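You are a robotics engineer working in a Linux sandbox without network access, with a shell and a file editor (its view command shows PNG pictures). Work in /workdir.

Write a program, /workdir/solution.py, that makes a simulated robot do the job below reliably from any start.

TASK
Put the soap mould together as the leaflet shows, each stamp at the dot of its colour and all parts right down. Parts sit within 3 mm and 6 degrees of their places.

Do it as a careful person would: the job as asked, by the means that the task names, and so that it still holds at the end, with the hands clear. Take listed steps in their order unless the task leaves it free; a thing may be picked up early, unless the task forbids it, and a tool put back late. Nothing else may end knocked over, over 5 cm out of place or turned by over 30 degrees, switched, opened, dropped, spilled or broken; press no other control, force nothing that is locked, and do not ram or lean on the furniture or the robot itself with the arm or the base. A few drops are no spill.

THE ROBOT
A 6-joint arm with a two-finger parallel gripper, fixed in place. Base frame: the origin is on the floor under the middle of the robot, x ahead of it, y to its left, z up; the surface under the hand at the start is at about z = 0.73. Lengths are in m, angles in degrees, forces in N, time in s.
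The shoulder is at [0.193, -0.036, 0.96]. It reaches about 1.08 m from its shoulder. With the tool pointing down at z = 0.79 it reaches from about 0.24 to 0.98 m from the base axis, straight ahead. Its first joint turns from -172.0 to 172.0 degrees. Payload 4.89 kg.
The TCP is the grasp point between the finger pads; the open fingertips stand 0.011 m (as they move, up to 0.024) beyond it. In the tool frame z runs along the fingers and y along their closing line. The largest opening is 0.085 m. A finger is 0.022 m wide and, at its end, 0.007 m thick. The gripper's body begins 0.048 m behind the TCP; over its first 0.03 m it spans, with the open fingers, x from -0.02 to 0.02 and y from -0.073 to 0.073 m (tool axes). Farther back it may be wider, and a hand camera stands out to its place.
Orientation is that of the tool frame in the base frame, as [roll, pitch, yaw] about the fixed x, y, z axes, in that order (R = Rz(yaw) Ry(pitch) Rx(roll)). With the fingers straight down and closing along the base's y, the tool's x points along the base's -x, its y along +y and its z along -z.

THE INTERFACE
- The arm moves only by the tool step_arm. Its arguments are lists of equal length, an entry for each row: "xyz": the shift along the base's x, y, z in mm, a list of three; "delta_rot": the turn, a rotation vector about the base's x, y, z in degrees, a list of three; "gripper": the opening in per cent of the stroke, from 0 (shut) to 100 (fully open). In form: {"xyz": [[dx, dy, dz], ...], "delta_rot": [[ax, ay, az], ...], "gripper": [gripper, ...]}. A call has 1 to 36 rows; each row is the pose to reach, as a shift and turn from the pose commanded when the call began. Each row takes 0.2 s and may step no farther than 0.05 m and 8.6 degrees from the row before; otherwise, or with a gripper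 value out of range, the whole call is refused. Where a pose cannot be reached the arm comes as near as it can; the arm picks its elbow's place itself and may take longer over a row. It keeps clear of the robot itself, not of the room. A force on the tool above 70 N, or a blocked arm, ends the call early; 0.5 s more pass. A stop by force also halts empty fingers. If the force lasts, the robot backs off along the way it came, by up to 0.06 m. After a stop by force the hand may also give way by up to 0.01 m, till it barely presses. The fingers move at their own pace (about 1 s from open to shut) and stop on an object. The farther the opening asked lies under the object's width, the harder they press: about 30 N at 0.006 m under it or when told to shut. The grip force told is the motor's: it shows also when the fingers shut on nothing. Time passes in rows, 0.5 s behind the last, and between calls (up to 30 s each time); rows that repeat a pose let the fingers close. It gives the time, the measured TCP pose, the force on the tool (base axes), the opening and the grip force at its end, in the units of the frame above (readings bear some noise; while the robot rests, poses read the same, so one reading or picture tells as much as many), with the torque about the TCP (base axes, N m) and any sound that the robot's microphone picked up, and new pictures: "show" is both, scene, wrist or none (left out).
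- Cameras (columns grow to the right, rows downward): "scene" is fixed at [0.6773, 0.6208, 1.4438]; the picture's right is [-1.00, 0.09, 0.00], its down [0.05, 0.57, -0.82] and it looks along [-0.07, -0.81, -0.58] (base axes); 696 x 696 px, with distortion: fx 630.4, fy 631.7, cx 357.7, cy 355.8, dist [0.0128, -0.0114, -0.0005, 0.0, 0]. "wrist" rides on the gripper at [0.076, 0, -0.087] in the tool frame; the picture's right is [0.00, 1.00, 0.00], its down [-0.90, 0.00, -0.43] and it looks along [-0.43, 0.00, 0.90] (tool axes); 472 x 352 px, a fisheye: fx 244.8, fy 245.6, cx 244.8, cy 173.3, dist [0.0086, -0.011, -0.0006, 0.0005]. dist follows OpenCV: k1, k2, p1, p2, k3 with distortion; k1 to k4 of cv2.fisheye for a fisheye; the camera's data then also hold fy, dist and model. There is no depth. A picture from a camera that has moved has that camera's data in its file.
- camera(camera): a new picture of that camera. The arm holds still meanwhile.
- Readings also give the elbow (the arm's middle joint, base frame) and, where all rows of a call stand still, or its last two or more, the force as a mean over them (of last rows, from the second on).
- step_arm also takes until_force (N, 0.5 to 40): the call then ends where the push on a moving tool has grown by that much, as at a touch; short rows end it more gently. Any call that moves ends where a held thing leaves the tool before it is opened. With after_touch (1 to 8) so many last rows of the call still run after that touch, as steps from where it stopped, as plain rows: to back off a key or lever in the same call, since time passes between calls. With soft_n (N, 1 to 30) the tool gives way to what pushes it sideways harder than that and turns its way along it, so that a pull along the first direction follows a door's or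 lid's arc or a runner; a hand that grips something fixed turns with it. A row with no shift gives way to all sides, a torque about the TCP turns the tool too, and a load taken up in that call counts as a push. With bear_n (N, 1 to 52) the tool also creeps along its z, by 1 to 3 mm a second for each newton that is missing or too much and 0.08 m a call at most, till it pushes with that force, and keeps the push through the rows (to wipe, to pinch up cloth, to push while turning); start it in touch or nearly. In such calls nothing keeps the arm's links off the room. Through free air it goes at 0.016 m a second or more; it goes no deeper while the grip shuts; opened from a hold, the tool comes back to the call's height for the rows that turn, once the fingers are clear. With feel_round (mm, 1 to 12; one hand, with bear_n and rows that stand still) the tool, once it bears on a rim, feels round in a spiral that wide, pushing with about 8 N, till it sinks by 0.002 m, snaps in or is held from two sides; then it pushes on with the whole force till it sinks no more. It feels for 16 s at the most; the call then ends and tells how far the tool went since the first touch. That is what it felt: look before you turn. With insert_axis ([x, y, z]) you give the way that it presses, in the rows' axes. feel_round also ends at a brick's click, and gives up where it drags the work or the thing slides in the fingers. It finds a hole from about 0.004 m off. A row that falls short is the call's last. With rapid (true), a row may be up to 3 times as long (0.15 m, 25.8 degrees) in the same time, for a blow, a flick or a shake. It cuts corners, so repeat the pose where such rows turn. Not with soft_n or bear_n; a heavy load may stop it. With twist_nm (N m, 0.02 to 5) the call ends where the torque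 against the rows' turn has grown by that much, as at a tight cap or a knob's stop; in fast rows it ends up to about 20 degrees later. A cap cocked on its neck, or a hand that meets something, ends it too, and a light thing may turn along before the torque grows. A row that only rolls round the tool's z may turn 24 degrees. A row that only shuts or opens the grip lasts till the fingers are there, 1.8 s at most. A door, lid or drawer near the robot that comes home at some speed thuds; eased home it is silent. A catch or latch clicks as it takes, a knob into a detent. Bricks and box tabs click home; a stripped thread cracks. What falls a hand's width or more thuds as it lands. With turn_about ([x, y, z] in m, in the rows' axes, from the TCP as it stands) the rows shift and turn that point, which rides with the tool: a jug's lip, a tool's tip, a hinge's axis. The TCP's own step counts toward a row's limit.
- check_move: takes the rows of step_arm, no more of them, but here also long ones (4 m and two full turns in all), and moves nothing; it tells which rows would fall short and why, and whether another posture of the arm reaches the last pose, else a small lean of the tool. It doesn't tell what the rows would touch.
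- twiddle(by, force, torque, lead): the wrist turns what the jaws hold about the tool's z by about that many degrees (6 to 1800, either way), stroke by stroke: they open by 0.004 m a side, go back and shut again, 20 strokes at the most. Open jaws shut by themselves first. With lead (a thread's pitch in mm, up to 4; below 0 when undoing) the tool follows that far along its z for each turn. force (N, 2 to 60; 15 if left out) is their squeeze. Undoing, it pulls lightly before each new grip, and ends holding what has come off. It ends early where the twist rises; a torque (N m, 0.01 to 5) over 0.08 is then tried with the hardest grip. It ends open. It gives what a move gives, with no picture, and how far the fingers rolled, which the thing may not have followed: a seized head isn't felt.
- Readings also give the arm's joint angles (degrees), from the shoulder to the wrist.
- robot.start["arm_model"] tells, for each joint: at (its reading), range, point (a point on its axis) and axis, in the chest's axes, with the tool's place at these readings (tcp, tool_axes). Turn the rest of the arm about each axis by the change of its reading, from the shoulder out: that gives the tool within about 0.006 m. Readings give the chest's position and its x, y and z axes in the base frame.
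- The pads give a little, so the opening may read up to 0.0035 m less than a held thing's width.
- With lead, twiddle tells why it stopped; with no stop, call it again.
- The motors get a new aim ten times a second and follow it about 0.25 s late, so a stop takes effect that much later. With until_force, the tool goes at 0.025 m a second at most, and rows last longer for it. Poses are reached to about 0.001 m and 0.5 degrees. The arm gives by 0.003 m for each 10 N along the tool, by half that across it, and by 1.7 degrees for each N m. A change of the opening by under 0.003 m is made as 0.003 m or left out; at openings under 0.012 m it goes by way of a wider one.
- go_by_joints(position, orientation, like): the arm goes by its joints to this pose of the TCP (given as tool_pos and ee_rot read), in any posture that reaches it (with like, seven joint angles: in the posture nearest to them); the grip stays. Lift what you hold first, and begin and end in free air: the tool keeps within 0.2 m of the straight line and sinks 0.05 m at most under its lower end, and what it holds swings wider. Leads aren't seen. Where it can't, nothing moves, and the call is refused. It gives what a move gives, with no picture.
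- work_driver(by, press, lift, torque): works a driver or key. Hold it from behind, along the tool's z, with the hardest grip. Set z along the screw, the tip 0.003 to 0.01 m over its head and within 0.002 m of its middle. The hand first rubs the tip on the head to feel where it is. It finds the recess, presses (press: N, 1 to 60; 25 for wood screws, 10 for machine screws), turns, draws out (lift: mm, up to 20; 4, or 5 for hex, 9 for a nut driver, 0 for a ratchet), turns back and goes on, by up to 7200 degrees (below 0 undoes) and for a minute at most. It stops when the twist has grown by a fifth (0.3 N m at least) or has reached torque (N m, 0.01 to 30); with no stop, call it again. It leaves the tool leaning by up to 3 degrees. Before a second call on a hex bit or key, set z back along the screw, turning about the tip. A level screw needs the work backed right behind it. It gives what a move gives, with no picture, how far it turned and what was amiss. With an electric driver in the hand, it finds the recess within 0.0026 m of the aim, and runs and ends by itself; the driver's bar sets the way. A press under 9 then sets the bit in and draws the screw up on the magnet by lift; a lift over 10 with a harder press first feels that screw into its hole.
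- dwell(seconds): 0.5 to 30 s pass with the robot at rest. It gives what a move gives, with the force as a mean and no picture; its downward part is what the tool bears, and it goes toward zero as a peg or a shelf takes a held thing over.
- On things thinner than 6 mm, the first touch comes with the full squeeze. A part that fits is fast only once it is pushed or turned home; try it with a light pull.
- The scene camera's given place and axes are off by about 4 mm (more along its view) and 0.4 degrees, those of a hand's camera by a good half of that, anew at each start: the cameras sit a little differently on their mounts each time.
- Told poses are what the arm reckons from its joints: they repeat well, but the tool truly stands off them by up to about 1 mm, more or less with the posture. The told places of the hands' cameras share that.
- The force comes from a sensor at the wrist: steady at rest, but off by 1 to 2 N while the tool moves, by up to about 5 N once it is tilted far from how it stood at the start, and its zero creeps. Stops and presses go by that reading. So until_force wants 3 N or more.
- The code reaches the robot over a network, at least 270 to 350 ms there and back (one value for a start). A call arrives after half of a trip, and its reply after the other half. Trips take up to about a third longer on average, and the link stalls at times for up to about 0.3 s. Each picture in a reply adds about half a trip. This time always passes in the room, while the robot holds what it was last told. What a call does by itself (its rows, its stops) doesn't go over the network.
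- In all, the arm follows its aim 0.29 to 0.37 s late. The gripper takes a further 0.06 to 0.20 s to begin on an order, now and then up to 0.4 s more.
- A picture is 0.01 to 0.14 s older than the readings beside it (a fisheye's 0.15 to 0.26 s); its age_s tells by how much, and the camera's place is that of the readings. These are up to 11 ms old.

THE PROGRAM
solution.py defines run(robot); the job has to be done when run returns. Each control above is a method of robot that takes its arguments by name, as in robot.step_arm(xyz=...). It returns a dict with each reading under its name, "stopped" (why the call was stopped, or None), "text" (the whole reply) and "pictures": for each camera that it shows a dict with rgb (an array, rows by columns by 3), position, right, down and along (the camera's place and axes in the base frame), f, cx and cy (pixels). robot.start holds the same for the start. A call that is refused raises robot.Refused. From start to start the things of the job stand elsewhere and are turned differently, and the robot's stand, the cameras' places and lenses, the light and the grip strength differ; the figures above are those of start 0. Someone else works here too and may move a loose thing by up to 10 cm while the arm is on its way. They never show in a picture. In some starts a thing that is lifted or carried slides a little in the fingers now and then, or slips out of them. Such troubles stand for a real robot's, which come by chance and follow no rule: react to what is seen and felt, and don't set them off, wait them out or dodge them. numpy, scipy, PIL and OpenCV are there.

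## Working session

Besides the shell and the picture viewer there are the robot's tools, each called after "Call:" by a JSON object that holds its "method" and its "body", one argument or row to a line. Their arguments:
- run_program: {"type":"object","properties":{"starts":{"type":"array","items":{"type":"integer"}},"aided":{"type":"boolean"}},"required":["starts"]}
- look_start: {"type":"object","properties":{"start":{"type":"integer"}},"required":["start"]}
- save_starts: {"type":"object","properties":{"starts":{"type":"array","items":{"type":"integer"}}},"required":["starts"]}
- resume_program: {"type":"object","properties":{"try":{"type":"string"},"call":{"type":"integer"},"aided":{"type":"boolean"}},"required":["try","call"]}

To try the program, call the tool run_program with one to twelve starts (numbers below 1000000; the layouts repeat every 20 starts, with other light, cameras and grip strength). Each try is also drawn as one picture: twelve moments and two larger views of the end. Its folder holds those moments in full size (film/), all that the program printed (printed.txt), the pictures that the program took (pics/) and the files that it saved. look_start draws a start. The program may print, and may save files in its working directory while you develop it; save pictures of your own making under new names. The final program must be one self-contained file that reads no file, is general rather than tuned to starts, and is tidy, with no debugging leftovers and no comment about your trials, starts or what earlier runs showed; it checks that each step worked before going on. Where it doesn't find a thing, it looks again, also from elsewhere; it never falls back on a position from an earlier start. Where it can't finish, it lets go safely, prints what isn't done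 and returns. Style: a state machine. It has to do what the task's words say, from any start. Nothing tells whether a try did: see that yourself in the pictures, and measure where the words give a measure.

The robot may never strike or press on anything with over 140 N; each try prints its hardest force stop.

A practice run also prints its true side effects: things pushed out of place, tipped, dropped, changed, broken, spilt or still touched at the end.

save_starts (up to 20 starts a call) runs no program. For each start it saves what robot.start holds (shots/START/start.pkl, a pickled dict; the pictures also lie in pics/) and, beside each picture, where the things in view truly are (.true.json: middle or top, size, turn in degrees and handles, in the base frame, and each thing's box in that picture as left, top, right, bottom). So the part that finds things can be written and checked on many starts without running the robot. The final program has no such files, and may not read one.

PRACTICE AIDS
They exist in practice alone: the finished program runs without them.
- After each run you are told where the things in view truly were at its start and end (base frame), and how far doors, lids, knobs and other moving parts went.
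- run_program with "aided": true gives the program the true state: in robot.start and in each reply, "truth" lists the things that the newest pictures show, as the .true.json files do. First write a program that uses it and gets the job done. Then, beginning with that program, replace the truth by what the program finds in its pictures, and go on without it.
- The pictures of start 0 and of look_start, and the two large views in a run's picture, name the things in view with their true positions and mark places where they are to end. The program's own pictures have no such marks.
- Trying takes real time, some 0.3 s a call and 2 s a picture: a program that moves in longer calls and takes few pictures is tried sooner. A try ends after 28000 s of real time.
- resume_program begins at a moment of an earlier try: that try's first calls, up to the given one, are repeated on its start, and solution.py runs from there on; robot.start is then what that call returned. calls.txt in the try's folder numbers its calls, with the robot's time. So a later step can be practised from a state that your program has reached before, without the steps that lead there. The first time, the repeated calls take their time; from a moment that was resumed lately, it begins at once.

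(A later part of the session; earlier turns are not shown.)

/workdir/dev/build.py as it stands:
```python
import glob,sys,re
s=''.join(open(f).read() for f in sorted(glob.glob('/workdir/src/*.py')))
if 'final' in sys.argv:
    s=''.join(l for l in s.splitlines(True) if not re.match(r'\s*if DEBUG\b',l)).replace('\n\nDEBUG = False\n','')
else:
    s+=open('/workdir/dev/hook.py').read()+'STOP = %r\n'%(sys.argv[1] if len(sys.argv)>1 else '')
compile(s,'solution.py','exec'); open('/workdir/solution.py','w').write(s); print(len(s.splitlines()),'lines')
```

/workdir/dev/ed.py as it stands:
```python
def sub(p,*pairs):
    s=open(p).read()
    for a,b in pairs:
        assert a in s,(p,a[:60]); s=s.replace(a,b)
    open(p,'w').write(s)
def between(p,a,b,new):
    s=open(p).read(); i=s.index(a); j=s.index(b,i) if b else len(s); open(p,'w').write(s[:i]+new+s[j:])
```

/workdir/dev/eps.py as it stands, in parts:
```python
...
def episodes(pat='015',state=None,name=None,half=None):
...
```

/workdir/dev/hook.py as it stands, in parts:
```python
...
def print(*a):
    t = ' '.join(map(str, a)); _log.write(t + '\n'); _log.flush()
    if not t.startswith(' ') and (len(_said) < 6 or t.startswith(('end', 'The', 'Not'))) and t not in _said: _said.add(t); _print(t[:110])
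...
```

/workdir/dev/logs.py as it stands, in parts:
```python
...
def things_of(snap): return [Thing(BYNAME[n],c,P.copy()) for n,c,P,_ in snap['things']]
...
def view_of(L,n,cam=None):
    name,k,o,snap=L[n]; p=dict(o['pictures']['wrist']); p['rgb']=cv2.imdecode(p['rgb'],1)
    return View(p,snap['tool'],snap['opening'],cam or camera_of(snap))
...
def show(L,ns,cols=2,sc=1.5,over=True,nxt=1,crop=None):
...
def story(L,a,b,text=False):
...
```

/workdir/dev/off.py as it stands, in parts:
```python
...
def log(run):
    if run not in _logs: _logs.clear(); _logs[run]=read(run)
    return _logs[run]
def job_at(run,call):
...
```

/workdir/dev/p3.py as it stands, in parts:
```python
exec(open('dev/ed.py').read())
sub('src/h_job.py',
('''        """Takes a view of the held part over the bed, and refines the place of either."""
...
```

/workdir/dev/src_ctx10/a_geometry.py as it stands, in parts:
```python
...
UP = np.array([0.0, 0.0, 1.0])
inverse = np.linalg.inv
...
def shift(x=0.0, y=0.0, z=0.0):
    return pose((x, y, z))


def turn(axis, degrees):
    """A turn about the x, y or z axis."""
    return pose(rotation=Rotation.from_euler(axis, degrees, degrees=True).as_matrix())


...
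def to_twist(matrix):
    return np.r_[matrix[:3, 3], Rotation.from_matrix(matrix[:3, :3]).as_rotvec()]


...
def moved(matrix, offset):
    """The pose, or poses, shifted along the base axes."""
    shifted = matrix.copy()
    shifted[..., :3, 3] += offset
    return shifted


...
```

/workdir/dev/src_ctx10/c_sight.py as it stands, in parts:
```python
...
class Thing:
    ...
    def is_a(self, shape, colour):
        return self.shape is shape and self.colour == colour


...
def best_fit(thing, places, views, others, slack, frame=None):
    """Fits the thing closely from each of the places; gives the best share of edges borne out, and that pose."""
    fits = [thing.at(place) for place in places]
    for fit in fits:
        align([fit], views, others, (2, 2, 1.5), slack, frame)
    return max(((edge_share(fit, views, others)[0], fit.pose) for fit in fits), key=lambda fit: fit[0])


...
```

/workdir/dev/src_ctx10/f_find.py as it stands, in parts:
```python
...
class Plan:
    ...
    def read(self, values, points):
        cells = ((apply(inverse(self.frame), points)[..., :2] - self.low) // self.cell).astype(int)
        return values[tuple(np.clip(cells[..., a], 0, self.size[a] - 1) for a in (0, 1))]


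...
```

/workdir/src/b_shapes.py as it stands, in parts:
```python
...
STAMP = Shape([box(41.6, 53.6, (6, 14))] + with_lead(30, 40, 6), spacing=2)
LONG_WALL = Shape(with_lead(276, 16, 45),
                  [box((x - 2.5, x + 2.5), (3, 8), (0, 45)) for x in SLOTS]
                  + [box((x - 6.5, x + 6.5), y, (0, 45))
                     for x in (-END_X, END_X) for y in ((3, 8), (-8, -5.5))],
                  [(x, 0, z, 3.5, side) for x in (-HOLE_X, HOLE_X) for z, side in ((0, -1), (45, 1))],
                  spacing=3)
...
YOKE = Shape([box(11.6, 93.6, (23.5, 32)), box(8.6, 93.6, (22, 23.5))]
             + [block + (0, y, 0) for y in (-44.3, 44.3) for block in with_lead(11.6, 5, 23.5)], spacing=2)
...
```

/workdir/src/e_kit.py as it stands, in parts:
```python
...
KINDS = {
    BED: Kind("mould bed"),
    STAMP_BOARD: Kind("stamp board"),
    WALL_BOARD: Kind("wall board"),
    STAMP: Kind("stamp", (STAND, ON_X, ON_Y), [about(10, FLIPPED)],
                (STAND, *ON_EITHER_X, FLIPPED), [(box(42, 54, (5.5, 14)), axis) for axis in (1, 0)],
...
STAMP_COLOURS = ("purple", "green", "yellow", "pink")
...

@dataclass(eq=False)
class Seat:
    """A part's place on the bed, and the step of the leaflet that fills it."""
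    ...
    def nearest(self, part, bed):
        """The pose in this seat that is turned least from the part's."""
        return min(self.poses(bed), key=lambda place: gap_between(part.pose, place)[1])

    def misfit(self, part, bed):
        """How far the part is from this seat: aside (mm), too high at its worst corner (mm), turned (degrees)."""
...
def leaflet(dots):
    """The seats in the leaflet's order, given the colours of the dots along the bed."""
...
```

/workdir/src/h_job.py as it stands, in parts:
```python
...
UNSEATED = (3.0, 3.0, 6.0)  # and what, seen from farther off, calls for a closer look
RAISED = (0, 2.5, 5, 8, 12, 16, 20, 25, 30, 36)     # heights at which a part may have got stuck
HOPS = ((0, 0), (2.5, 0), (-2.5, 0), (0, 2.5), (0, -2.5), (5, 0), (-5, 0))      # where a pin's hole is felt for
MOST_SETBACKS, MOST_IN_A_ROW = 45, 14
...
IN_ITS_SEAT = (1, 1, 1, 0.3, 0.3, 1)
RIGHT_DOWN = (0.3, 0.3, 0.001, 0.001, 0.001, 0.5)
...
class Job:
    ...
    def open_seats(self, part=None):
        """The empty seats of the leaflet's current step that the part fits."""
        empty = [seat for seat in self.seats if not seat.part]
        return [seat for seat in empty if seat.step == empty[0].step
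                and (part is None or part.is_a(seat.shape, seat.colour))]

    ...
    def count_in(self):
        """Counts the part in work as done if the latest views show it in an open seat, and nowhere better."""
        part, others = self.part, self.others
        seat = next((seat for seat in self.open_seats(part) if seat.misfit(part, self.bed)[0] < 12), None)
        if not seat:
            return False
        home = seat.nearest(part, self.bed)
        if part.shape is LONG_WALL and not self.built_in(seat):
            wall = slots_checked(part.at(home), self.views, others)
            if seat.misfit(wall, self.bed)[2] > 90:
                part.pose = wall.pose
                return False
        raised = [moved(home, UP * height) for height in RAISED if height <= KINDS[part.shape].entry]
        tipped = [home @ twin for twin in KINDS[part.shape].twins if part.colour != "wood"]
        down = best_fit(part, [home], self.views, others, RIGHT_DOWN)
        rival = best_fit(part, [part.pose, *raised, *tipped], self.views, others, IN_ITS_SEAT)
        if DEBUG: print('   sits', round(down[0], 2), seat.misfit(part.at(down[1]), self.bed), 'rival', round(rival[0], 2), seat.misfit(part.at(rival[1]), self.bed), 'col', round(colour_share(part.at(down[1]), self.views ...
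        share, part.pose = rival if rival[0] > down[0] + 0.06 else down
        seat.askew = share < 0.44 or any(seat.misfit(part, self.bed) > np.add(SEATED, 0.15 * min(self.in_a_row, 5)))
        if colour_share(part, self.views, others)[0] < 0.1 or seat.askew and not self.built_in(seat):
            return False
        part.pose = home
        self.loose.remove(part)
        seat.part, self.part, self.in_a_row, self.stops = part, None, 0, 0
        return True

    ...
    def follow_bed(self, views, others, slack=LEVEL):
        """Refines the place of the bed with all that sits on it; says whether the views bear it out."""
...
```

```bash
cd /workdir && awk '/> verify call 359/,/> inspect call 5[0-9][0-9]/' runs/021_start93/log.txt | tr '\n' '|' | sed 's/  */ /g' | cut -c1-3800; echo; cat /tmp/fake0.txt | tail -12
```

```text
 > verify call 359 pic 129 t 832 cpu 91 pin| bed 0.72 [0.5 0. 0.1]| sits 0.26 [0.02 0. 0. ] rival 0.58 [3.71 7.91 0.26] col 0.81|verify: the pin may not sit right| > inspect call 365 pic 132 t 839 cpu 92 pin| bed 0.72 [ 0.1 0. -0.1]| sits 0.33 [ 0.11 -0. 0. ] rival 0.62 [3.71 8.23 0.26] col 0.83| inspect 0.6 [ 828. -249. 783.] [ 0. -0. 1.]| sits 0.33 [ 0.11 -0. 0. ] rival 0.62 [3.64 8.4 0.02] col 0.83| plan 2.2 seat lean [0. 0.] | > pick call 369 pic 134 t 848 cpu 96 pin| near [0.28 0.98]| near [0.19 0.92]| grip 16.8 16.6 [ 0.2 0.7 -0.1 -0.2 -0.1 -0.2]| > lift call 375 pic 136 t 867 cpu 96 pin| > carry call 377 pic 136 t 871 cpu 96 pin| > line_up call 379 pic 137 t 873 cpu 97 pin| bed 0.7 [-0.3 -0.1 0.2]| bed 0.69 [-0.3 -0.2 0. ]| > insert call 383 pic 139 t 878 cpu 97 pin| bed 0.67 [-0. 0.1 -0. ]| in 53.6 [-0.4 1.3 -0. ]| in -0.6 [-0.2 -0.4 0. ]| > verify call 391 pic 140 t 907 cpu 97 pin| bed 0.75 [0.2 0.1 0. ]| sits 0.69 [0.25 0. 0. ] rival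 0.71 [ 0.28 -0.28 0.04] col 0.96| > choose call 397 pic 143 t 914 cpu 98 | costs [2.2 2.3 2.2]| > inspect call 397 pic 143 t 914 cpu 104 pin| inspect 0.52 [ 607. -531. 778.] [-0. 0. 1.]| plan 2.3 seat lean [0. 0.] | > pick call 401 pic 145 t 928 cpu 107 pin| near [0.31 0.98]| near [0.37 0.99]| grip 16.8 16.6 [ 0.1 0.5 -1.2 -0.1 0.1 -0.3]| > lift call 407 pic 147 t 946 cpu 108 pin| > carry call 409 pic 147 t 950 cpu 108 pin| > line_up call 411 pic 148 t 953 cpu 108 pin| bed 0.74 [ 0.3 -1.4 -0.2]| bed 0.73 [-0.1 -0.2 -0. ]| > insert call 415 pic 150 t 958 cpu 109 pin| in -0.3 [-0.5 0.8 -0.2]| > verify call 420 pic 150 t 977 cpu 109 pin| bed 0.72 [ 0.1 -0. 0. ]| sits 0.61 [0.29 0. 0. ] rival 0.71 [ 0.27 -0.89 0.01] col 0.98| > choose call 426 pic 153 t 984 cpu 110 | costs [2.1 2.2]| > inspect call 426 pic 153 t 984 cpu 113 pin| inspect 0.69 [ 567. -568. 777.] [-0. 0. 1.]| plan 2.3 seat lean [0. 0.] | > pick call 430 pic 155 t 994 cpu 116 pin| near [0.34 0.95]| near [0.25 0.96]| grip 16.8 16.6 [-0.2 0.2 -0.6 0.2 -0.2 -0.2]| > lift call 436 pic 157 t 1013 cpu 116 pin| > carry call 438 pic 157 t 1017 cpu 116 pin| > line_up call 440 pic 158 t 1020 cpu 117 pin| bed 0.83 [-0.6 0.6 0.1]| bed 0.82 [0.3 0. 0. ]| > insert call 444 pic 160 t 1025 cpu 117 pin| in -1.0 [0.4 0.2 0.2]| > verify call 449 pic 160 t 1044 cpu 117 pin| bed 0.72 [-0.1 -0. -0. ]| sits 0.5 [ 0.39 -0. 0. ] rival 0.63 [ 0.68 -0.8 0.04] col 0.97| > choose call 455 pic 163 t 1053 cpu 118 | costs [2.3]| > inspect call 455 pic 163 t 1053 cpu 119 pin| inspect 0.57 [ 488. -643. 777.] [-0. 0. 1.]| plan 2.2 seat lean [0. 0.] | > pick call 459 pic 165 t 1061 cpu 121 pin| near [0.29 0.95]| near [0.18 0.96]| grip 16.8 16.6 [-0.2 0.7 -0.1 0.2 0.1 -0.2]| > lift call 465 pic 167 t 1081 cpu 122 pin| > carry call 467 pic 167 t 1084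 cpu 122 pin| > line_up call 469 pic 168 t 1090 cpu 122 pin| bed 0.84 [-0.1 0.7 0. ]| bed 0.85 [-0.4 0.1 0. ]| > insert call 473 pic 170 t 1095 cpu 122 pin| in -0.6 [-0.3 0.4 -0. ]| > verify call 478 pic 170 t 1114 cpu 123 pin| bed 0.74 [ 0.2 -0.2 0. ]| sits 0.65 [0.34 0. 0. ] rival 0.67 [ 0.52 -0.12 0.03] col 0.97| > choose call 484 pic 173 t 1121 cpu 124 | costs [0.1 4.2]| > inspect call 484 pic 173 t 1121 cpu 134 short wall| inspect 0.79 [821. -10. 762.] [-0. 0. 1.]| plan 0.1 seat lean [0. 0.] | > pick call 488 pic 175 t 1139 cpu 135 short wall| near [0.36 0.97]| near [0.43 0.7 ]| grip 12.0 11.8 [-0.5 0.3 1.1 0.1 0. -0. ]| > lift call 496 pic 177 t 1160 cpu 136 short wall| > carry call 498 pic 177 t 1164 cpu 136 short wall| > line_up call 500 pic 178 t 1167 cpu 136 short wall| bed 0.82 [0.3 0.1 0.1]| bed 0.77 [-0.2 0. 0. ]| > insert call 504 pic 180 t 1172 cpu 137 short wall| in -0.6 [0.4 0.2 0.1]| > verify call 509 pic 180 t 1188 cpu 137 short wall| bed 0.71 [-0. 0. 0.]| sits 0.52 [ 0.66 -0. 0. ] rival 0.8 [ 1.02 -1.22 0
```

```bash
cd /workdir && cat > dev/t_93.py <<'E'
exec(open('/workdir/dev/off.py').read())
run='021_start93'; L=log(run)
story(L,246,262)
for call,ns in ((269,(270,274,276)),(276,(278,280))):
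    job=job_at(run,ns[-1]-0 if 0 else call); V=[view_of(L,n,job.camera) for n in ns]; part=job.part
    job.follow_bed(V,[part],(2,2,.001,.001,.001,1)); home=job.open_seats(part)[0].nearest(part,job.bed)
    print('down',round(best_fit(part,[home],V,job.others,RIGHT_DOWN)[0],2))
    for x in (-12,-8,-4,3,4,5,6,8,10,12,16):
        s,P=best_fit(part,[home@shift(x,0,2.5)@turn('y',-np.sign(x))],V,job.others,IN_ITS_SEAT); print(x,round(s,2),to_twist(inverse(home)@P)[:3].round(1),end='; ')
    print()
show(L,[251,255,258,260],2,1.5)
E
python3 dev/t_93.py; grep -h "HELD" runs/02[01]_*/log.txt | awk '$2<3' | tr '\n' '|' | sed 's/  */ /g'; tail -12 /tmp/fake0.txt
```

```text
246 insp pic est [ 597.6 -214.3  867.8] tilt 90.0 yaw 62 | true-est [-0.6  0.3  0.2] tilt 90 yaw -42.0
247 pick 2 [0. 0. 0.]  -> [-0.8  0.1  0.2] F [1.0, 1.9, -0.8] op 31.4 
248 pick 23 [-31.5  67.5 -86.3]  -> [-31.5  67.5 -86.2] F [0.8, -0.7, -1.4] op 31.4 
249 pick pic est [ 597.6 -214.2  867.9] tilt 90.0 yaw -64 | true-est [-0.6  0.2  0.1] tilt 90 yaw -42.0
250 pick 12 [ 31.1   7.  -31.1] {'until_force': 5.0} -> [ 31.2   6.4 -31. ] F [0.4, -0.6, -1.4] op 31.4 
251 pick pic est [ 597.6 -214.   868. ] tilt 90.0 yaw -29 | true-est [-0.6  0.  -0. ] tilt 90 yaw -42.0
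252 pick 2 [0. 0. 0.]  -> [ 0.1 -0.5  0.3] F [0.3, -0.7, -1.3] op 15.9 
253 lift 4 [ 0.  0. 18.] {'until_force': 20} -> [ 0.3  0.  18.2] F [0.6, -0.6, -2.0] op 15.9 
254 lift 4 [ 0.   0.  79.5]  -> [ 0.2  0.3 80. ] F [0.8, -0.6, -3.2] op 15.9 
255 carr pic est [ 598.  -214.8  954.7] tilt 85.9 yaw 13 | true-est [-3.  -0.2 -6.7] tilt 90 yaw -52.0
256 carr 19 [ 191.8  -91.8 -101.2]  -> [ 191.9  -92.9 -101.2] F [-2.2, -0.2, -0.2] op 15.9 
257 carr 3 [ -0.2   1.1 -44.6] {'until_force': 6.0} -> [  0.1   1.4 -43.9] F [-2.3, -0.1, 0.2] op 15.9 
258 line pic est [ 740.4 -330.9  805.3] tilt 0.2 yaw 44 | true-est [-5.4 -4.1  2.7] tilt 4 yaw 44.0
259 line 5 [  1.2  -1.3 -21.6] {'until_force': 5.0} -> [  1.7  -1.3 -22. ] F [-2.4, -0.2, 0.0] op 15.9 
260 line pic est [ 741.3 -332.4  783.2] tilt 0.2 yaw 44 | true-est [-5.3 -4.6  2.8] tilt 4 yaw 44.0
261 line 2 [ 0.1  0.  -5.4] {'until_force': 5.0} -> [ 0.6  0.5 -5. ] F [-1.9, 0.9, 2.2] op 15.9 
down 0.57
-12 0.71 [-12.    0.1   3.1]; -8 0.88 [-7.3 -0.1  2.5]; -4 0.87 [-7.2 -0.1  2.5]; 3 0.61 [3.1 0.1 3.1]; 4 0.61 [3.5 0.1 3.1]; 5 0.6 [4.6 0.2 3.1]; 6 0.6 [5.8 0.1 2.7]; 8 0.58 [6.8 0.2 2.7]; 10 0.59 [9.3 0.1 2.9]; 12 0.57 [11.5  0.3  3.2]; 16 0.56 [16.8  0.3  3.1]; 
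down 0.55
-12 0.61 [-10.5   0.2   4.1]; -8 0.77 [-7.4 -0.3  2.9]; -4 0.64 [-3.6  0.   4.5]; 3 0.5 [ 3.8 -0.2  2.9]; 4 0.5 [ 4.2 -0.2  2.8]; 5 0.52 [ 5.1 -0.2  2.9]; 6 0.5 [ 6.1 -0.1  3. ]; 8 0.5 [ 6.8 -0.2  3.1]; 10 0.5 [ 9.9 -0.1  3.4]; 12 0.49 [10.7 -0.2  2.8]; 16 0.49 [15.7 -0.2  2.8]; 
 HELD 0.0 [ 0. 0. 0.4 -0. -2.3 0. ]| HELD 1.6 [-0.1 0. -0.9 0. 0.9 0. ]| HELD 1.0 [-0.1 -0. 1.4 -0. -0.5 -0. ]| HELD 1.5 [-0. -0. -0.3 -0. -9. 0. ]| HELD 0.0 [-0.1 0. -2.6 0. -0.4 -0. ]| HELD 0.7 [ 0.1 -0. 2.7 0. -3.2 -0. ]| HELD 0.1 [-0.1 0. 12.1 -0. -0.7 0. ]| HELD 2.5 [1.1 0. 4. 0. 0.2 0. ]| HELD 2.8 [ 0. 0. 2.1 0. -0.8 0. ]| HELD 1.9 [ 0.1 -0. 4. 0. 1.3 -0. ]| HELD 1.8 [-0. -0. -2.2 -0. -5.4 -0. ]| HELD 0.5 [ 0.2 -0. 0.8 -0. -0.8 -0. ]| HELD 1.2 [-0.1 0.1 2.1 -0. -0.9 0. ]| HELD 0.9 [ 7.2 -0. 7.5 0. 4. -0. ]| HELD 1.1 [-0. 0. -2. -0. 5.2 0. ]| HELD 1.6 [ 0.2 0. 0.8 -0. -1.4 0. ]|
```

View /workdir/dev/a.png

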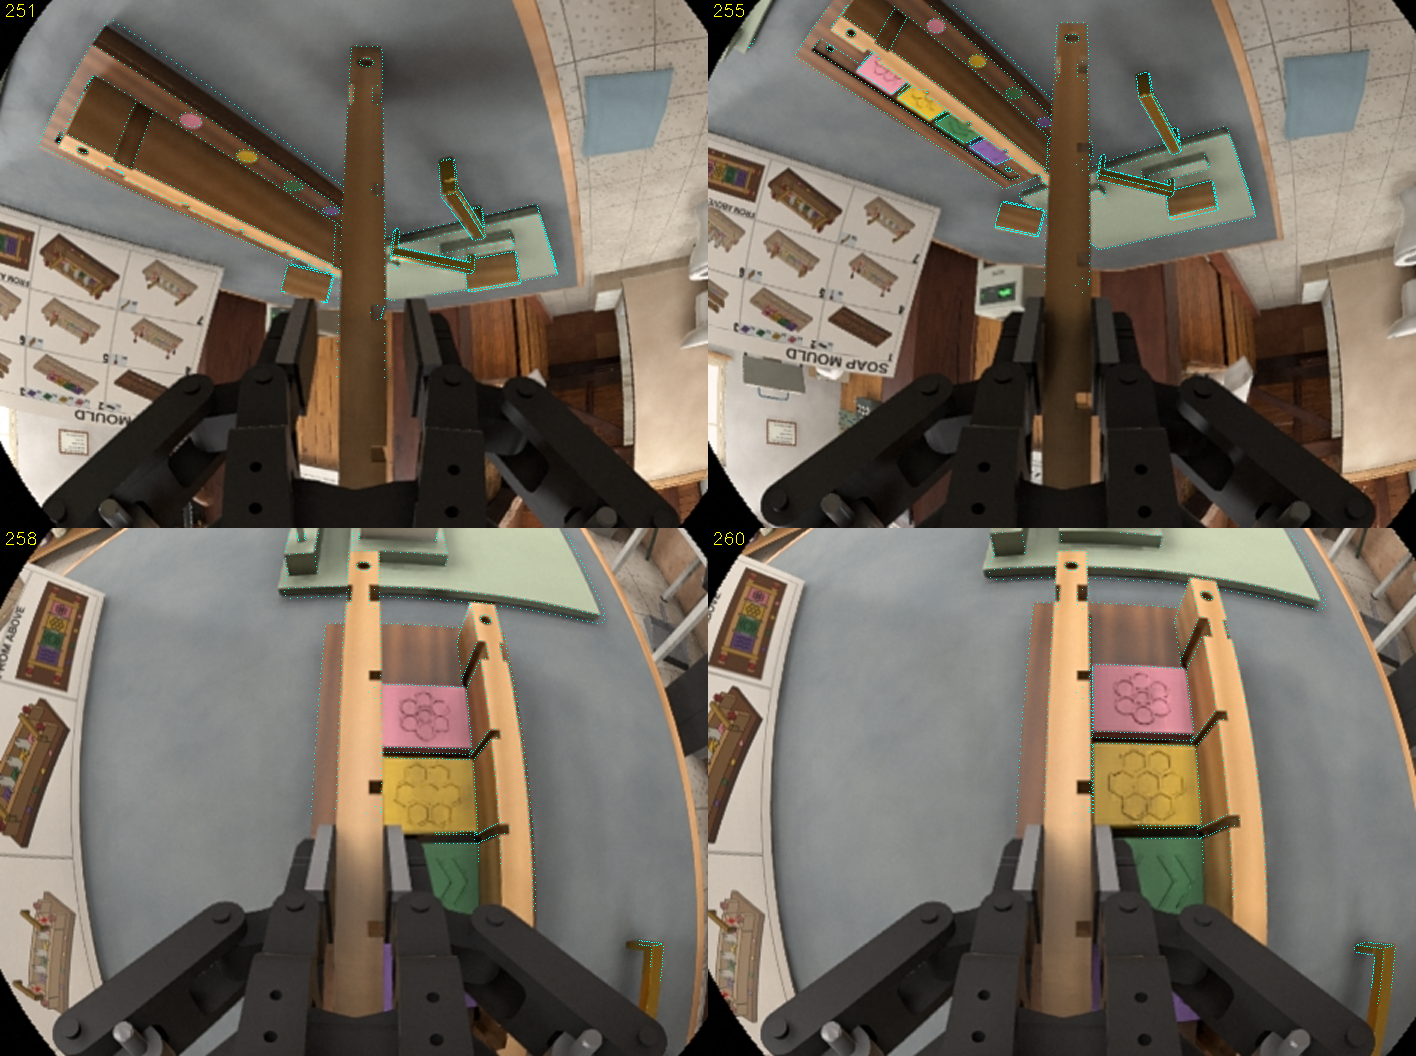

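```bash
cd /workdir && cat > /tmp/e.py <<'E'
exec(open('/workdir/dev/ed.py').read())
sub('src/h_job.py',
("RAISED = (0, 2.5, 5, 8, 12, 16, 20, 25, 30, 36)     # heights at which a part may have got stuck\n",""),
("""        raised = [moved(home, UP * height) for height in RAISED if height <= KINDS[part.shape].entry]
        tipped = [home @ twin for twin in KINDS[part.shape].twins if part.colour != "wood"]
""",""),
("[part.pose, *raised, *tipped]","[part.pose, *home @ near_misses(part.shape)]"))
sub('src/e_kit.py',("""@dataclass(eq=False)
class Seat:""",'''def near_misses(shape):
    """How a part may be stuck, tipped or slid along in its seat and yet look much as if it sat right."""
    kind = KINDS[shape]
    stuck = [shift(z=height) for height in (0, 2.5, 5, 8, 12, 16, 20, 25, 30, 36) if height <= kind.entry]
    tipped = [twin for twin in kind.twins if shape in (STAMP, YOKE)]
    slid = [shift(side * x, 0, 2.5) @ turn("y", -side)
            for x in np.arange(3.5, 22, 3.5) for side in (-1, 1) if shape is LONG_WALL]
    return np.array(stuck + tipped + slid)


@dataclass(eq=False)
class Seat:'''))
E
python3 /tmp/e.py && cat > dev/t_fa2.py <<'E'
import sys
exec(open('/workdir/dev/eps.py').read())
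out=[]
for ep in episodes('02',state=('verify',),name=('long wall',)):
    part,V,O=ep['part'],ep['views'],ep['others']
    A=things_of(ep['after']); home=min((t for t in A if t.is_a(part.shape,part.colour)),key=lambda t:np.linalg.norm(t.centre-part.centre))
    O=[t for t in A if t is not home]; home=min((s for s in leaflet(STAMP_COLOURS) if s.shape is LONG_WALL),key=lambda s:s.misfit(home,A[0])[0]).nearest(home,A[0])
    down=best_fit(part,[home],V,O,RIGHT_DOWN)
    rival=best_fit(part,home@near_misses(LONG_WALL)[3:],V,O,IN_ITS_SEAT)
    out.append((round(float(rival[0]-down[0]),2),ep['tag'],round(float(down[0]),2),to_twist(inverse(home)@rival[1])[[0,2]].round(1).tolist()))
print(len(out),sorted(out)[::-1][:8], sorted(o[2] for o in out)[:8])
E
time python3 dev/t_fa2.py; tail -12 /tmp/fake0.txt
```

```text
36 [(0.3, '93 269', 0.57, [-7.4, 2.5]), (0.13, '74 343', 0.73, [0.3, -0.8]), (0.07, '81 192', 0.72, [0.6, 0.6]), (0.06, '82 322', 0.8, [0.9, 0.7]), (0.05, '76 279', 0.84, [0.7, -0.3]), (0.05, '64 409', 0.8, [-0.6, 0.8]), (0.04, '82 285', 0.74, [1.1, 0.2]), (0.03, '88 228', 0.9, [-0.2, -0.4])] [0.57, 0.69, 0.72, 0.73, 0.74, 0.76, 0.77, 0.79]
real	1m9.298s
user	1m12.106s
sys	0m0.371s
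```

```bash
cd /workdir; ps aux | grep fake.py | head -3; cat src/g_plan.py
```

```text
agent     4398  0.0  0.0   4320  2700 ?        S    07:48   0:00 grep fake.py


# ---------------------------------------------------------------- room to move

AMPLE = 25.0        # gaps are not told apart beyond this
APPROACH = 45.0     # the hand comes in and leaves along its fingers from this far
STAND_RADIUS, STAND_TOP = 240.0, 805.0      # the robot's own pedestal
SLANTS = (-32, -24, -16, -8, 8, 16, 24, 32)
OVERHEAD = 828.0    # what travels stays above this height, clear of all that stands on the table


def box_gaps(poses, own, other):
    """The least gap between boxes at each pose and other boxes, along the best separating axis."""
    turns, axes = poses[:, :3, :3], np.broadcast_to(np.eye(3), (len(poses), 3, 3))
    crossed = np.cross(axes[:, :, None], transposed(turns)[:, None]).reshape(-1, 9, 3)
    axes = transposed(np.concatenate([axes, transposed(turns), unit(crossed + 1e-6)], 1))
    apart = (apply_each(poses, own.mean(1)) @ axes)[:, :, None] - (other.mean(1) @ axes)[:, None]
    spans = ((np.ptp(own, axis=1) @ abs(transposed(turns) @ axes))[:, :, None]
             + (np.ptp(other, axis=1) @ abs(axes))[:, None])
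    return (abs(apart) - spans / 2).max(3).min((1, 2))


def ball_gaps(centres, radii, boxes):
    """The least gap between each row of balls and the boxes."""
    outside = np.maximum(abs(centres[:, :, None] - boxes.mean(1)) - np.ptp(boxes, axis=1) / 2, 0)
    return (np.linalg.norm(outside, axis=3).min(2) - radii).min(1)


class Space:
    """The room that the table, the tall things behind it and the things on it leave."""

    def __init__(self, model, table, things):
        self.model, self.table, self.things = model, table, things

    def _tall_gap(self, points, radii=0.0):
        return (self.table.read(self.table.room, points) - radii - 15).min(1) if self.table else AMPLE

    def thing_gaps(self, poses, boxes):
        points = apply_each(poses, corners(boxes))
        low, high, gaps = points.min(1) - AMPLE, points.max(1) + AMPLE, np.full(len(poses), AMPLE)
        for thing in self.things:
            extent = apply(thing.pose, corners(thing.shape.bounds))
            near = np.flatnonzero(np.all((low < extent.max(0)) & (high > extent.min(0)), 1))
            for rows in np.array_split(near, len(near) // 500 + 1):
                gaps[rows] = np.minimum(gaps[rows],
                                        box_gaps(inverse(thing.pose) @ poses[rows], boxes, thing.shape.solids))
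        return np.minimum(gaps, self._tall_gap(points))

    def gaps(self, poses, boxes):
        return np.minimum(self.thing_gaps(poses, boxes), lowest(poses, boxes) - TABLE_Z)

    def arm_gaps(self, tools, load=None):
        """How far the wrist and forearm keep from everything at each pose; minus infinity where it is out of reach."""
        centres, radii = self.model.balls(tools)
        above = centres[..., 2] - radii
        off_stand = np.maximum(np.linalg.norm(centres[..., :2], axis=2) - radii - STAND_RADIUS, above - STAND_TOP)
        gaps = np.minimum(np.minimum(above - TABLE_Z, off_stand).min(1), self._tall_gap(centres, radii))
        for thing in self.things:
            gaps = np.minimum(gaps, ball_gaps(apply(inverse(thing.pose), centres), radii, thing.shape.bounds[None]))
        if load:
            local = apply_each(inverse(tools @ load.pose), centres)
            gaps = np.minimum(gaps, ball_gaps(local, radii, load.shape.bounds[None]))
        return np.where(self.model.reaches(tools), gaps, -np.inf)

    def raised(self, tool, height, hand):
        """The pose raised to the height, and drawn in as far as the arm needs to reach it."""
        lift, inward = UP * max(height - tool[2, 3], 0), self.model.inward(tool)
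        tries = np.array([moved(tool, lift + inward * d) for d in sorted(range(-90, 300, 15), key=abs)])
        top = tries[self.model.reaches(tries).argmax()]
        return self.inland(tool, top, hand) if hand.load and lift[2] > 20 else top

    def inland(self, tool, top, hand):
        """The top of a rise, shifted so that the load goes up at a slant, away from the table's edge."""
        ways = np.array([turn("z", bearing)[:3, 0] * share * min(top[2, 3] - tool[2, 3], 90)
                         for bearing in range(0, 360, 20) for share in (0.5, 1, 1.5)])
        centre = apply(top, hand.load.centre)
        here, *there = self.table.read(self.table.inside, np.vstack([centre, centre + ways])).clip(max=150)
        gains = there - here - 0.3 * np.linalg.norm(ways, axis=1)
        margin = min(10, hand.least(self.gaps, tool[None])[0] - 1)
        for way in ways[np.argsort(-gains)[:np.sum(gains > 5)]]:
            path = np.array(straight(tool, moved(top, way), 8))
            if hand.least(self.gaps, path).min() > margin and self.arm_gaps(path, hand.load).min() > 10:
                return path[-1]
        return top

    def route(self, start, end, hand):
        """A free way between two poses, as low and direct as can be, or None."""
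        ends = np.array([start, end])
        margin = min(10, hand.least(self.gaps, ends).min() - 1)
        at_ends = self.arm_gaps(ends, hand.load) - 8
        arm_margin = np.clip(at_ends.min(), -12, 5)
        swing = self.model.swing(start, end)
        overhead = OVERHEAD + np.max(swing[:, 2, 3] - hand.least(lowest, swing))
        nearby = np.all(np.array(gap_between(start, end)) < (50, 20))
        ways = [(overhead + extra, bow) for extra in (0, 50, 130, 240) for bow in (0, 70, 150, 250)]
        for height, bow in [(0, 0)] * int(nearby) + ways:
            up, over = (self.raised(tool, height, hand) for tool in ends)
            path = np.array([*straight(start, up, 15), *self.model.swing(up, over, bow), *straight(over, end, 15)])
            gaps = self.arm_gaps(path, hand.load)
            leaving = np.arange(len(path)) < np.argmax(gaps > arm_margin)   # it may begin where it would not go
            beyond = np.linalg.norm(path[:, :3, 3] - start[:3, 3], axis=1) > 30
            if (np.all((gaps >= np.where(leaving, at_ends[0], arm_margin))[beyond])
                    and hand.least(self.gaps, path).min() > margin):
                return path
        if DEBUG: print('   route', start[:3, 3], end[:3, 3], margin, hand.least(self.gaps, path).min(), len(path), hand.least(self.gaps, path).argmin(), np.flatnonzero(~self.model.reaches(path))[[0, -1] if not self.model.reaches(path).all() else []], np.flatnonzero(self.arm_gaps(path, hand.load) <= arm_margin)[:3], np.degrees(self.model.solve(ends)[0]).round().ravel())
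        return None


# ---------------------------------------------------------------- grasps

@dataclass
class Grasps:
    """Tool poses in a part's frame that pinch one width of it, with what each costs."""
    tools: np.ndarray
    costs: np.ndarray
    width: float
    opening: float
    slant: float = 0.0      # degrees by which the pads are not parallel to the part's faces

    def only(self, rows, extra=0.0):
        return replace(self, tools=self.tools[rows], costs=(self.costs + extra)[rows])

    def shortlist(self):
        """For each direction of the hand the best few, and the best of each shallower depth."""
        ranked, kept = self.only(np.argsort(self.costs)), []
        groups = np.unique(ranked.tools[:, :3, :3].reshape(-1, 9).round(2), axis=0, return_inverse=True)[1].ravel()
        depths = np.round(np.sum(ranked.tools[:, :3, 3] * ranked.tools[:, :3, 2], 1) / 1.5)
        for rows in (np.flatnonzero(groups == group) for group in np.unique(groups)):
            levels, firsts = np.unique(depths[rows], return_index=True)
            kept += [*rows[:7], *rows[firsts[levels < depths[rows[0]]][-4:]]]
        return ranked.only(np.unique(kept))


def between_pads(width):
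    """The middle between the pads where they bear on a part, in the tool frame."""
    return shift(z=tip_reach(width) - 8)


def pinches(block, axis):
    """Tool poses all round a block that close across one axis of it."""
    size, axes = block[1] - block[0], np.roll(np.eye(3), 1 - axis, 0)
    steps = np.maximum(size / 10, 2)
    thin = (size < 5) & (np.arange(3) != axis)
    counts = np.where(thin | (np.arange(3) == axis), 0, (size / 2 + 4) // steps)
    tips = block.mean(0) + np.array(list(itertools.product(*(
        np.arange(-n, n + 1) * step for n, step in zip(counts, steps)))))
    turns = [pose(rotation=axes.T) @ turn("y", pitch) @ side @ shift(z=-tip_reach(size[axis]))
             for pitch in range(0, 360, 15) for side in HALF_TURNS]
    tools = np.array([moved(np.array(turns), tip) for tip in tips]).reshape(-1, 4, 4)
    for across in np.flatnonzero(thin):     # a finger's corner reaches just short of the far face
        reach = size[across] / 2 - 0.8 - 11 * abs(tools[:, across, 0])
        tools[:, across, 3] += np.sign(tools[:, across, 2].round(3)) * reach
    return tools


def grip_costs(shape, block, axis, tools):
    """What speaks against pinches: little pad on the block, pad far from the tips, a long lever."""
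    width = np.ptp(block[:, axis])
    pad = grid(box(22, 0, (tip_reach(width) - 30, tip_reach(width))), 2)
    touching = True
    for side in (-width / 2, width / 2):
        points = apply_each(np.float32(tools), np.float32(pad + (0, side, 0)))
        touching &= np.all((points > block[0]) & (points < block[1]) | (np.arange(3) == axis), 2)
    area = touching.sum(1) * 4.0
    middle = touching @ pad * 4 / np.maximum(area, 1)[:, None]
    lever = (apply_each(tools, middle[:, None])[:, 0] - shape.centre) * np.where(shape.size > 50, 1, 0.2)
    costs = (np.maximum(260 / np.maximum(area, 1) - 1, 0) * 0.9 + abs(middle[:, 0]) / 4
             + np.maximum(tip_reach(width) - middle[:, 2] - 9, 0) / 4
             + np.linalg.norm(lever, axis=1) * (0.02 + KINDS[shape].weight / 50))
    return np.where(area >= 8, costs, np.inf)


@functools.cache
def grasps_of(shape, slant=0):
    """Every way to pinch the shape with enough of the pads, the hand clear of it."""
    families = []
    for block, axis in KINDS[shape].grips:
        width = np.ptp(block[:, axis])
        opening = width + 16 + 0.6 * abs(slant)
        tools = pinches(block, axis) @ between_pads(width) @ turn("x", slant) @ inverse(between_pads(width))
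        costs = grip_costs(shape, block, axis, tools)
        grasps = Grasps(tools, costs, width, min(opening, 85), slant).only(np.isfinite(costs))
        hand = hand_boxes(min(opening - 8, 85), approach=APPROACH)
        families.append(grasps.only(np.concatenate([
            (box_gaps(some, hand[:4], shape.solids) > 3) & (box_gaps(some, hand[4:], shape.solids) > 3.9)
            for some in np.array_split(grasps.tools, 12)])))
    return families


def lean_of(tools):
    return np.degrees(np.arccos(np.clip(-tools[:, 2, 2], -1, 1)))


def strain(model, tools):
    """What speaks against tool poses: a lean of the hand, and joints near the ends of their travel."""
    joints, reached = model.solve(tools)
    spare = np.degrees(np.minimum(joints - model.limits[:, 0], model.limits[:, 1] - joints)).min(1)
    lean = lean_of(tools)
    return np.where(reached & (lean < 68), (lean / 35) ** 2 + np.maximum(12 - spare, 0) / 8, np.inf)


def hand_costs(space, tools, width, opening, rise):
    """What it costs to bring the hand to each pose, work the jaws and lift; infinite where it cannot."""
    model = space.model
    costs = strain(model, tools)
    rows = np.flatnonzero(np.isfinite(costs))
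    before = tools[rows] @ shift(z=-APPROACH)
    overhead = np.any([model.reaches(moved(before, UP * 90 + model.inward(before) * d)) for d in (0, 60, 150)], 0)
    rows = rows[model.reaches(before) & overhead & model.reaches(moved(tools[rows], UP * rise))]
    gaps = space.gaps(tools[rows], hand_boxes(opening, width, APPROACH))
    rows, gaps = rows[gaps > 0.6], gaps[gaps > 0.6]
    fine = np.minimum(space.arm_gaps(tools[rows]), space.arm_gaps(tools[rows] @ shift(z=-APPROACH))) > 10
    result = np.full(len(tools), np.inf)
    result[rows[fine]] = (costs[rows] + np.maximum(1 - gaps / 6, 0) ** 2 * 3)[fine]
    return result


@dataclass
class Move:
    """One transfer of a part: how it is taken, and where it goes. Without a seat it goes on the table."""
    cost: float
    grasp: np.ndarray
    width: float
    opening: float
    slant: float
    target: np.ndarray
    seat: Seat = None


class Planner:
    """Finds the next transfer on a part's way into one of the seats."""

    def __init__(self, space, bed, seats, whim, random):
        self.space, self.bed, self.seats = space, bed, seats
        self.whim, self.random = whim, random

    def takes(self, part, slant=0):
        """The grasps that can take the part as it lies."""
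        spins = KINDS[PIN].symmetries[:6] if part.shape is PIN else [STAND]
        rise = 40 if part.shape in (PIN, DIVIDER) and part.pose[2, 2] > 0.9 else 20
        found = []
        for family in grasps_of(part.shape, slant):
            tools = np.concatenate([spin @ family.tools for spin in spins])
            costs = np.tile(family.costs, len(spins)) + self.whim * self.random.random(len(tools))
            level = abs((part.pose @ tools)[:, 2, 1]) < (0.3 if part.shape is PIN else 0.75)
            for opening, extra in ((family.opening, 0), (max(family.opening - 10, family.width + 6), 1.5)):
                grasps = Grasps(tools[level], costs[level] + extra, family.width, opening, slant)
                more = hand_costs(self.space, part.pose @ grasps.tools, grasps.width, opening, rise)
                found.append(grasps.only(np.isfinite(more), more))
                level[level] = ~(more < 1.5)
        return [grasps for grasps in found if len(grasps.costs)]

    def puts(self, part, families, targets, play, rise):
        """For each target pose the best move there, if there is one."""
        moves = [None] * len(targets)
        for grasps in families if len(targets) else ():
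            grasps = grasps.shortlist()
            tools = (targets[:, None] @ grasps.tools).reshape(-1, 4, 4)
            costs = hand_costs(self.space, tools, grasps.width, min(grasps.width + play, 85), rise)
            for i, row in enumerate(costs.reshape(len(targets), -1) + grasps.costs):
                if row.min() < (moves[i].cost if moves[i] else np.inf):
                    moves[i] = Move(row.min(), grasps.tools[row.argmin()], grasps.width, grasps.opening,
                                    grasps.slant, targets[i])
        return moves

    def into_seat(self, part, families):
        best, entry = None, KINDS[part.shape].entry
        if entry > 10:      # what goes in deep is best held from straight above
            families = [grasps.only(slice(None), lean_of(grasps.tools) / 9) for grasps in families]
        for seat in self.seats:
            for move in filter(None, self.puts(part, families, seat.poses(self.bed), 6, entry + 30)):
                joints = self.space.model.solve(np.array([part.pose, move.target]) @ move.grasp)[0]
                move.cost += abs(joints[1, 5] - joints[0, 5]) / 6 + abs(joints[1, 5]) / 10
                if best is None or move.cost < best.cost:
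                    move.seat, best = seat, move
        return best

    def _spots(self, shape, stands):
        """Poses in which a part could be set down on the bare table, at the roomiest places within easy reach."""
        table = self.space.table
        points = table.points[::3, ::3][table.inside[::3, ::3] > 30]
        room = np.minimum(table.read(table.room, points) - 60, table.read(table.inside, points)).clip(max=110)
        for thing in self.space.things:
            local = apply(inverse(thing.pose), points + UP * 10)[:, None]
            room = np.minimum(room, ball_gaps(local, 0, thing.shape.bounds[None]))
        worth = room - abs(np.linalg.norm((points - self.space.model.base)[:, :2], axis=1) - 580) / 6
        lying = np.array([turn("z", heading(table.frame) + yaw) @ stand @ shift(*-shape.centre)
                          for stand in stands for yaw in range(0, 360, 30)])
        lying = moved(lying, -UP * lowest(lying, shape.solids)[:, None])
        spots = []
        while len(spots) < 3 and worth.max() > -20:
            point = points[worth.argmax()]
            targets = moved(lying, point)
            on_table = table.read(table.inside, apply_each(targets, corners(shape.bounds))).min(1) > 12
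            targets = targets[on_table & (self.space.thing_gaps(targets, shape.solids) > 12)]
            worth[np.linalg.norm(points - point, axis=1) < (130 if len(targets) else 40)] = -np.inf
            spots += [targets] if len(targets) else []
        return np.concatenate(spots) if spots else lying[:0]

    def onto_table(self, part, families, stands):
        """The moves that set the part down on the table, grouped by how it then stands, best first."""
        groups = {}
        for move in sorted(filter(None, self.puts(part, families, self._spots(part.shape, stands), 16, 20)),
                           key=lambda move: move.cost):
            groups.setdefault(tuple(move.target[2, :3].round()), []).append(move)
        return list(groups.values())

    def onward(self, part, families, stops):
        """The best move that brings the part into a seat with just so many stops on the table."""
        if not stops or not families:
            return self.into_seat(part, families)
        best = None
        for group in self.onto_table(part, families, KINDS[part.shape].stands):
            for move in group[:5 if stops == 1 else 1]:
                there = part.at(move.target)
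                later = self.onward(there, self.takes(there), stops - 1)
                if later:
                    move.cost += later.cost + 3
                    best = move if best is None or move.cost < best.cost else best
        return best

    def plan(self, part, families=None, least_stops=0):
        """The best next move; more stops on the table are looked into only while the best is poor."""
        families = self.takes(part) if families is None else families
        best = None
        for stops in range(least_stops, 3):
            move = self.onward(part, families, stops)
            if move and (best is None or move.cost < best.cost):
                best = move
            if best and best.cost < 7 + 9 * stops:
                break
        return best

    def fetch(self, part):
        """A slanted pinch that brings a part from where the jaws cannot get square to it, and leaves it as it lay."""
        stand = max(KINDS[part.shape].stands, key=lambda stand: stand[2, :3] @ part.pose[2, :3])
        families = [grasps.only(slice(None), abs(slant) / 10) for slant in SLANTS for grasps in self.takes(part, slant)]
        for move in sum(self.onto_table(part, families, [stand]), [])[:4]:
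            if later := self.plan(part.at(move.target)):
                return replace(move, cost=move.cost + later.cost + 5)
        return None

    def first_move(self, part):
        """The best move for a part that is not yet held, or None."""
        move = self.plan(part)
        fetch = None if move and move.cost < 16 else self.fetch(part)
        return min(filter(None, (move, fetch)), key=lambda move: move.cost, default=None)

    def shove(self, part):
        """Where the shut fingers begin and end a push that slides the part to where it can be gripped, or None."""
        space, table, skin = self.space, self.space.table, apply(part.pose, part.shape.skin)
        beside = Space(space.model, table, [*space.things, part])
        level = skin[:, 2].min() + min(0.4 * np.ptp(skin[:, 2]), 6)
        outward = np.cross(UP, space.model.inward(part.pose))
        leans = [from_twist(np.r_[0, 0, 0, outward * np.radians(lean)]) for lean in (0, 20, 35)]
        best, least = None, np.inf
        for bearing in range(0, 360, 15):
            frame = shift(*part.centre[:2], level) @ turn("z", bearing)
            ways, local = np.linspace(0, 28, 8)[:, None] * frame[:3, 0], apply(inverse(frame), skin)
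            gaps = space.thing_gaps(np.array([moved(part.pose, way + UP * 2) for way in ways]), part.shape.solids)
            if gaps.min() < min(gaps[0], 0) - 0.5 or table.read(table.inside, part.centre + ways[-1]) < 50:
                continue
            tips = np.array([(ahead.min() - 19, aside, 0) for aside in range(-60, 61, 2)
                             if len(ahead := local[abs(local[:, 1] - aside) < 7.5, 0])])
            hands = np.array([lean @ turn("z", bearing + spin) @ DOWN @ shift(z=-tip_reach(0))
                              for lean in leans for spin in (90, -90)])
            hands = moved(hands, -UP * lowest(hands, finger_boxes(0))[:, None])
            tools = np.concatenate([moved(hands, tip) for tip in apply(frame, tips)])
            costs = (hand_costs(beside, tools, 0, 0, 20) + np.repeat(abs(tips[:, 1]), len(hands)) / 20
                     + sum(hand_costs(space, moved(tools, frame[:3, 0] * far), 0, 0, 20) for far in (20, 40)))
            if np.isfinite(costs.min()):
                after = [grasps.costs.min() for grasps in self.takes(part.at(moved(part.pose, ways[-1])))]
                cost = costs.min() + min(after, default=30) - 3 * min(gaps.min(), 2) + self.whim * self.random.random()
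                if cost < least:
                    best, least = (tools[costs.argmin()], moved(tools[costs.argmin()], frame[:3, 0] * 40)), cost
        return best

    def anywhere(self, load, families):
        """A move that just puts a held part on the table: so that it stands, or else as it hangs."""
        for stands in (KINDS[load.shape].stands, [pose(rotation=load.pose[:3, :3])]):
            if groups := self.onto_table(load, families, stands):
                return groups[0][0]
        return None


# ---------------------------------------------------------------- where to look from

class Outlooks:
    """Tool poses from which the camera sees given points; it picks them to complement each other."""
    LEANS = np.array([turn("z", toward) @ turn("y", lean) @ turn("z", spin) @ DOWN
                      for lean in (0, 14, 28, 42) for toward in range(0, 360, 45 if lean else 360)
                      for spin in range(0, 360, 30)])
    NEED = np.array([1.0, 1.0, 0.7, 0.3, 0.1])

    def __init__(self, space, hand, sample, eye, points, aims, distance, random):
        ray = (self.LEANS @ eye)[:, :3, :3] @ unit(np.array([0, -0.29, 1]))
        tools = moved(self.LEANS, -(self.LEANS @ eye)[:, :3, 3] - distance * ray)
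        tools = np.concatenate([moved(tools, aim) for aim in aims])
        tools = moved(tools, UP * np.maximum(OVERHEAD - 12 - hand.least(lowest, tools), 0)[:, None])
        tools = random.permutation(tools[np.isfinite(strain(space.model, tools))])[:900]
        self.tools = tools[(hand.least(space.gaps, tools) > 12) & (space.arm_gaps(tools, hand.load) > 10)]
        self.model, self.points = space.model, points
        eyes = self.tools @ eye
        rays = points - eyes[:, None, :3, 3]
        covered = sample.locate_local(rays @ eyes[:, :3, :3])[2]
        for thing in space.things if len(aims) == 1 else ():
            local = apply(inverse(thing.pose), np.broadcast_to(points, rays.shape).reshape(-1, 3))
            covered &= ~screened(local, local - rays.reshape(-1, 3) @ thing.pose[:3, :3],
                                 thing.shape.boxes).reshape(covered.shape)
        self.worth = covered * np.minimum(distance / np.linalg.norm(rays, axis=2), 1) ** 1.5
        self.rays, self.novelty = unit(rays), np.ones(covered.shape)
        self.times_seen = np.zeros(len(points), int)

    def pick(self, start, spin=None):
        """The most telling pose still left, not too far from start; spin asks for an angle of the last joint."""
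        joints = self.model.solve(self.tools)[0]
        far = abs(joints - self.model.solve(start)[0]) @ (0, 0, 0, 0.1, 0.1, 0.15)
        if spin is not None:
            far = (joints[:, 5] - np.radians(spin)) ** 2 * 4
        need = self.NEED[np.minimum(self.times_seen, len(self.NEED) - 1)]
        best = np.argmax((self.worth * self.novelty) @ need * np.exp(-far - strain(self.model, self.tools) / 4))
        seen = self.worth[best] > 0.3
        apart = np.linalg.norm(self.rays - self.rays[best], axis=2) / 0.7
        self.novelty = np.where(seen, np.minimum(self.novelty, apart), self.novelty)
        self.times_seen += seen
        return self.tools[best]
```

```bash
cd /workdir && while pgrep -f fake.py >/dev/null; do sleep 5; done; tail -12 /tmp/fake0.txt | cut -c1-200; python3 dev/build.py; rm -f runs/01[26789]_*/log*.pkl
```

```text
pick: the fingers did not close on the pin
insert: the short wall does not go into its seat
lift: the part does not come up (force)
The mould is put together.
end calls 1138 pics 430 t 1807 cpu 541 loose 0 setbacks 18 MB 226
2322 lines
```

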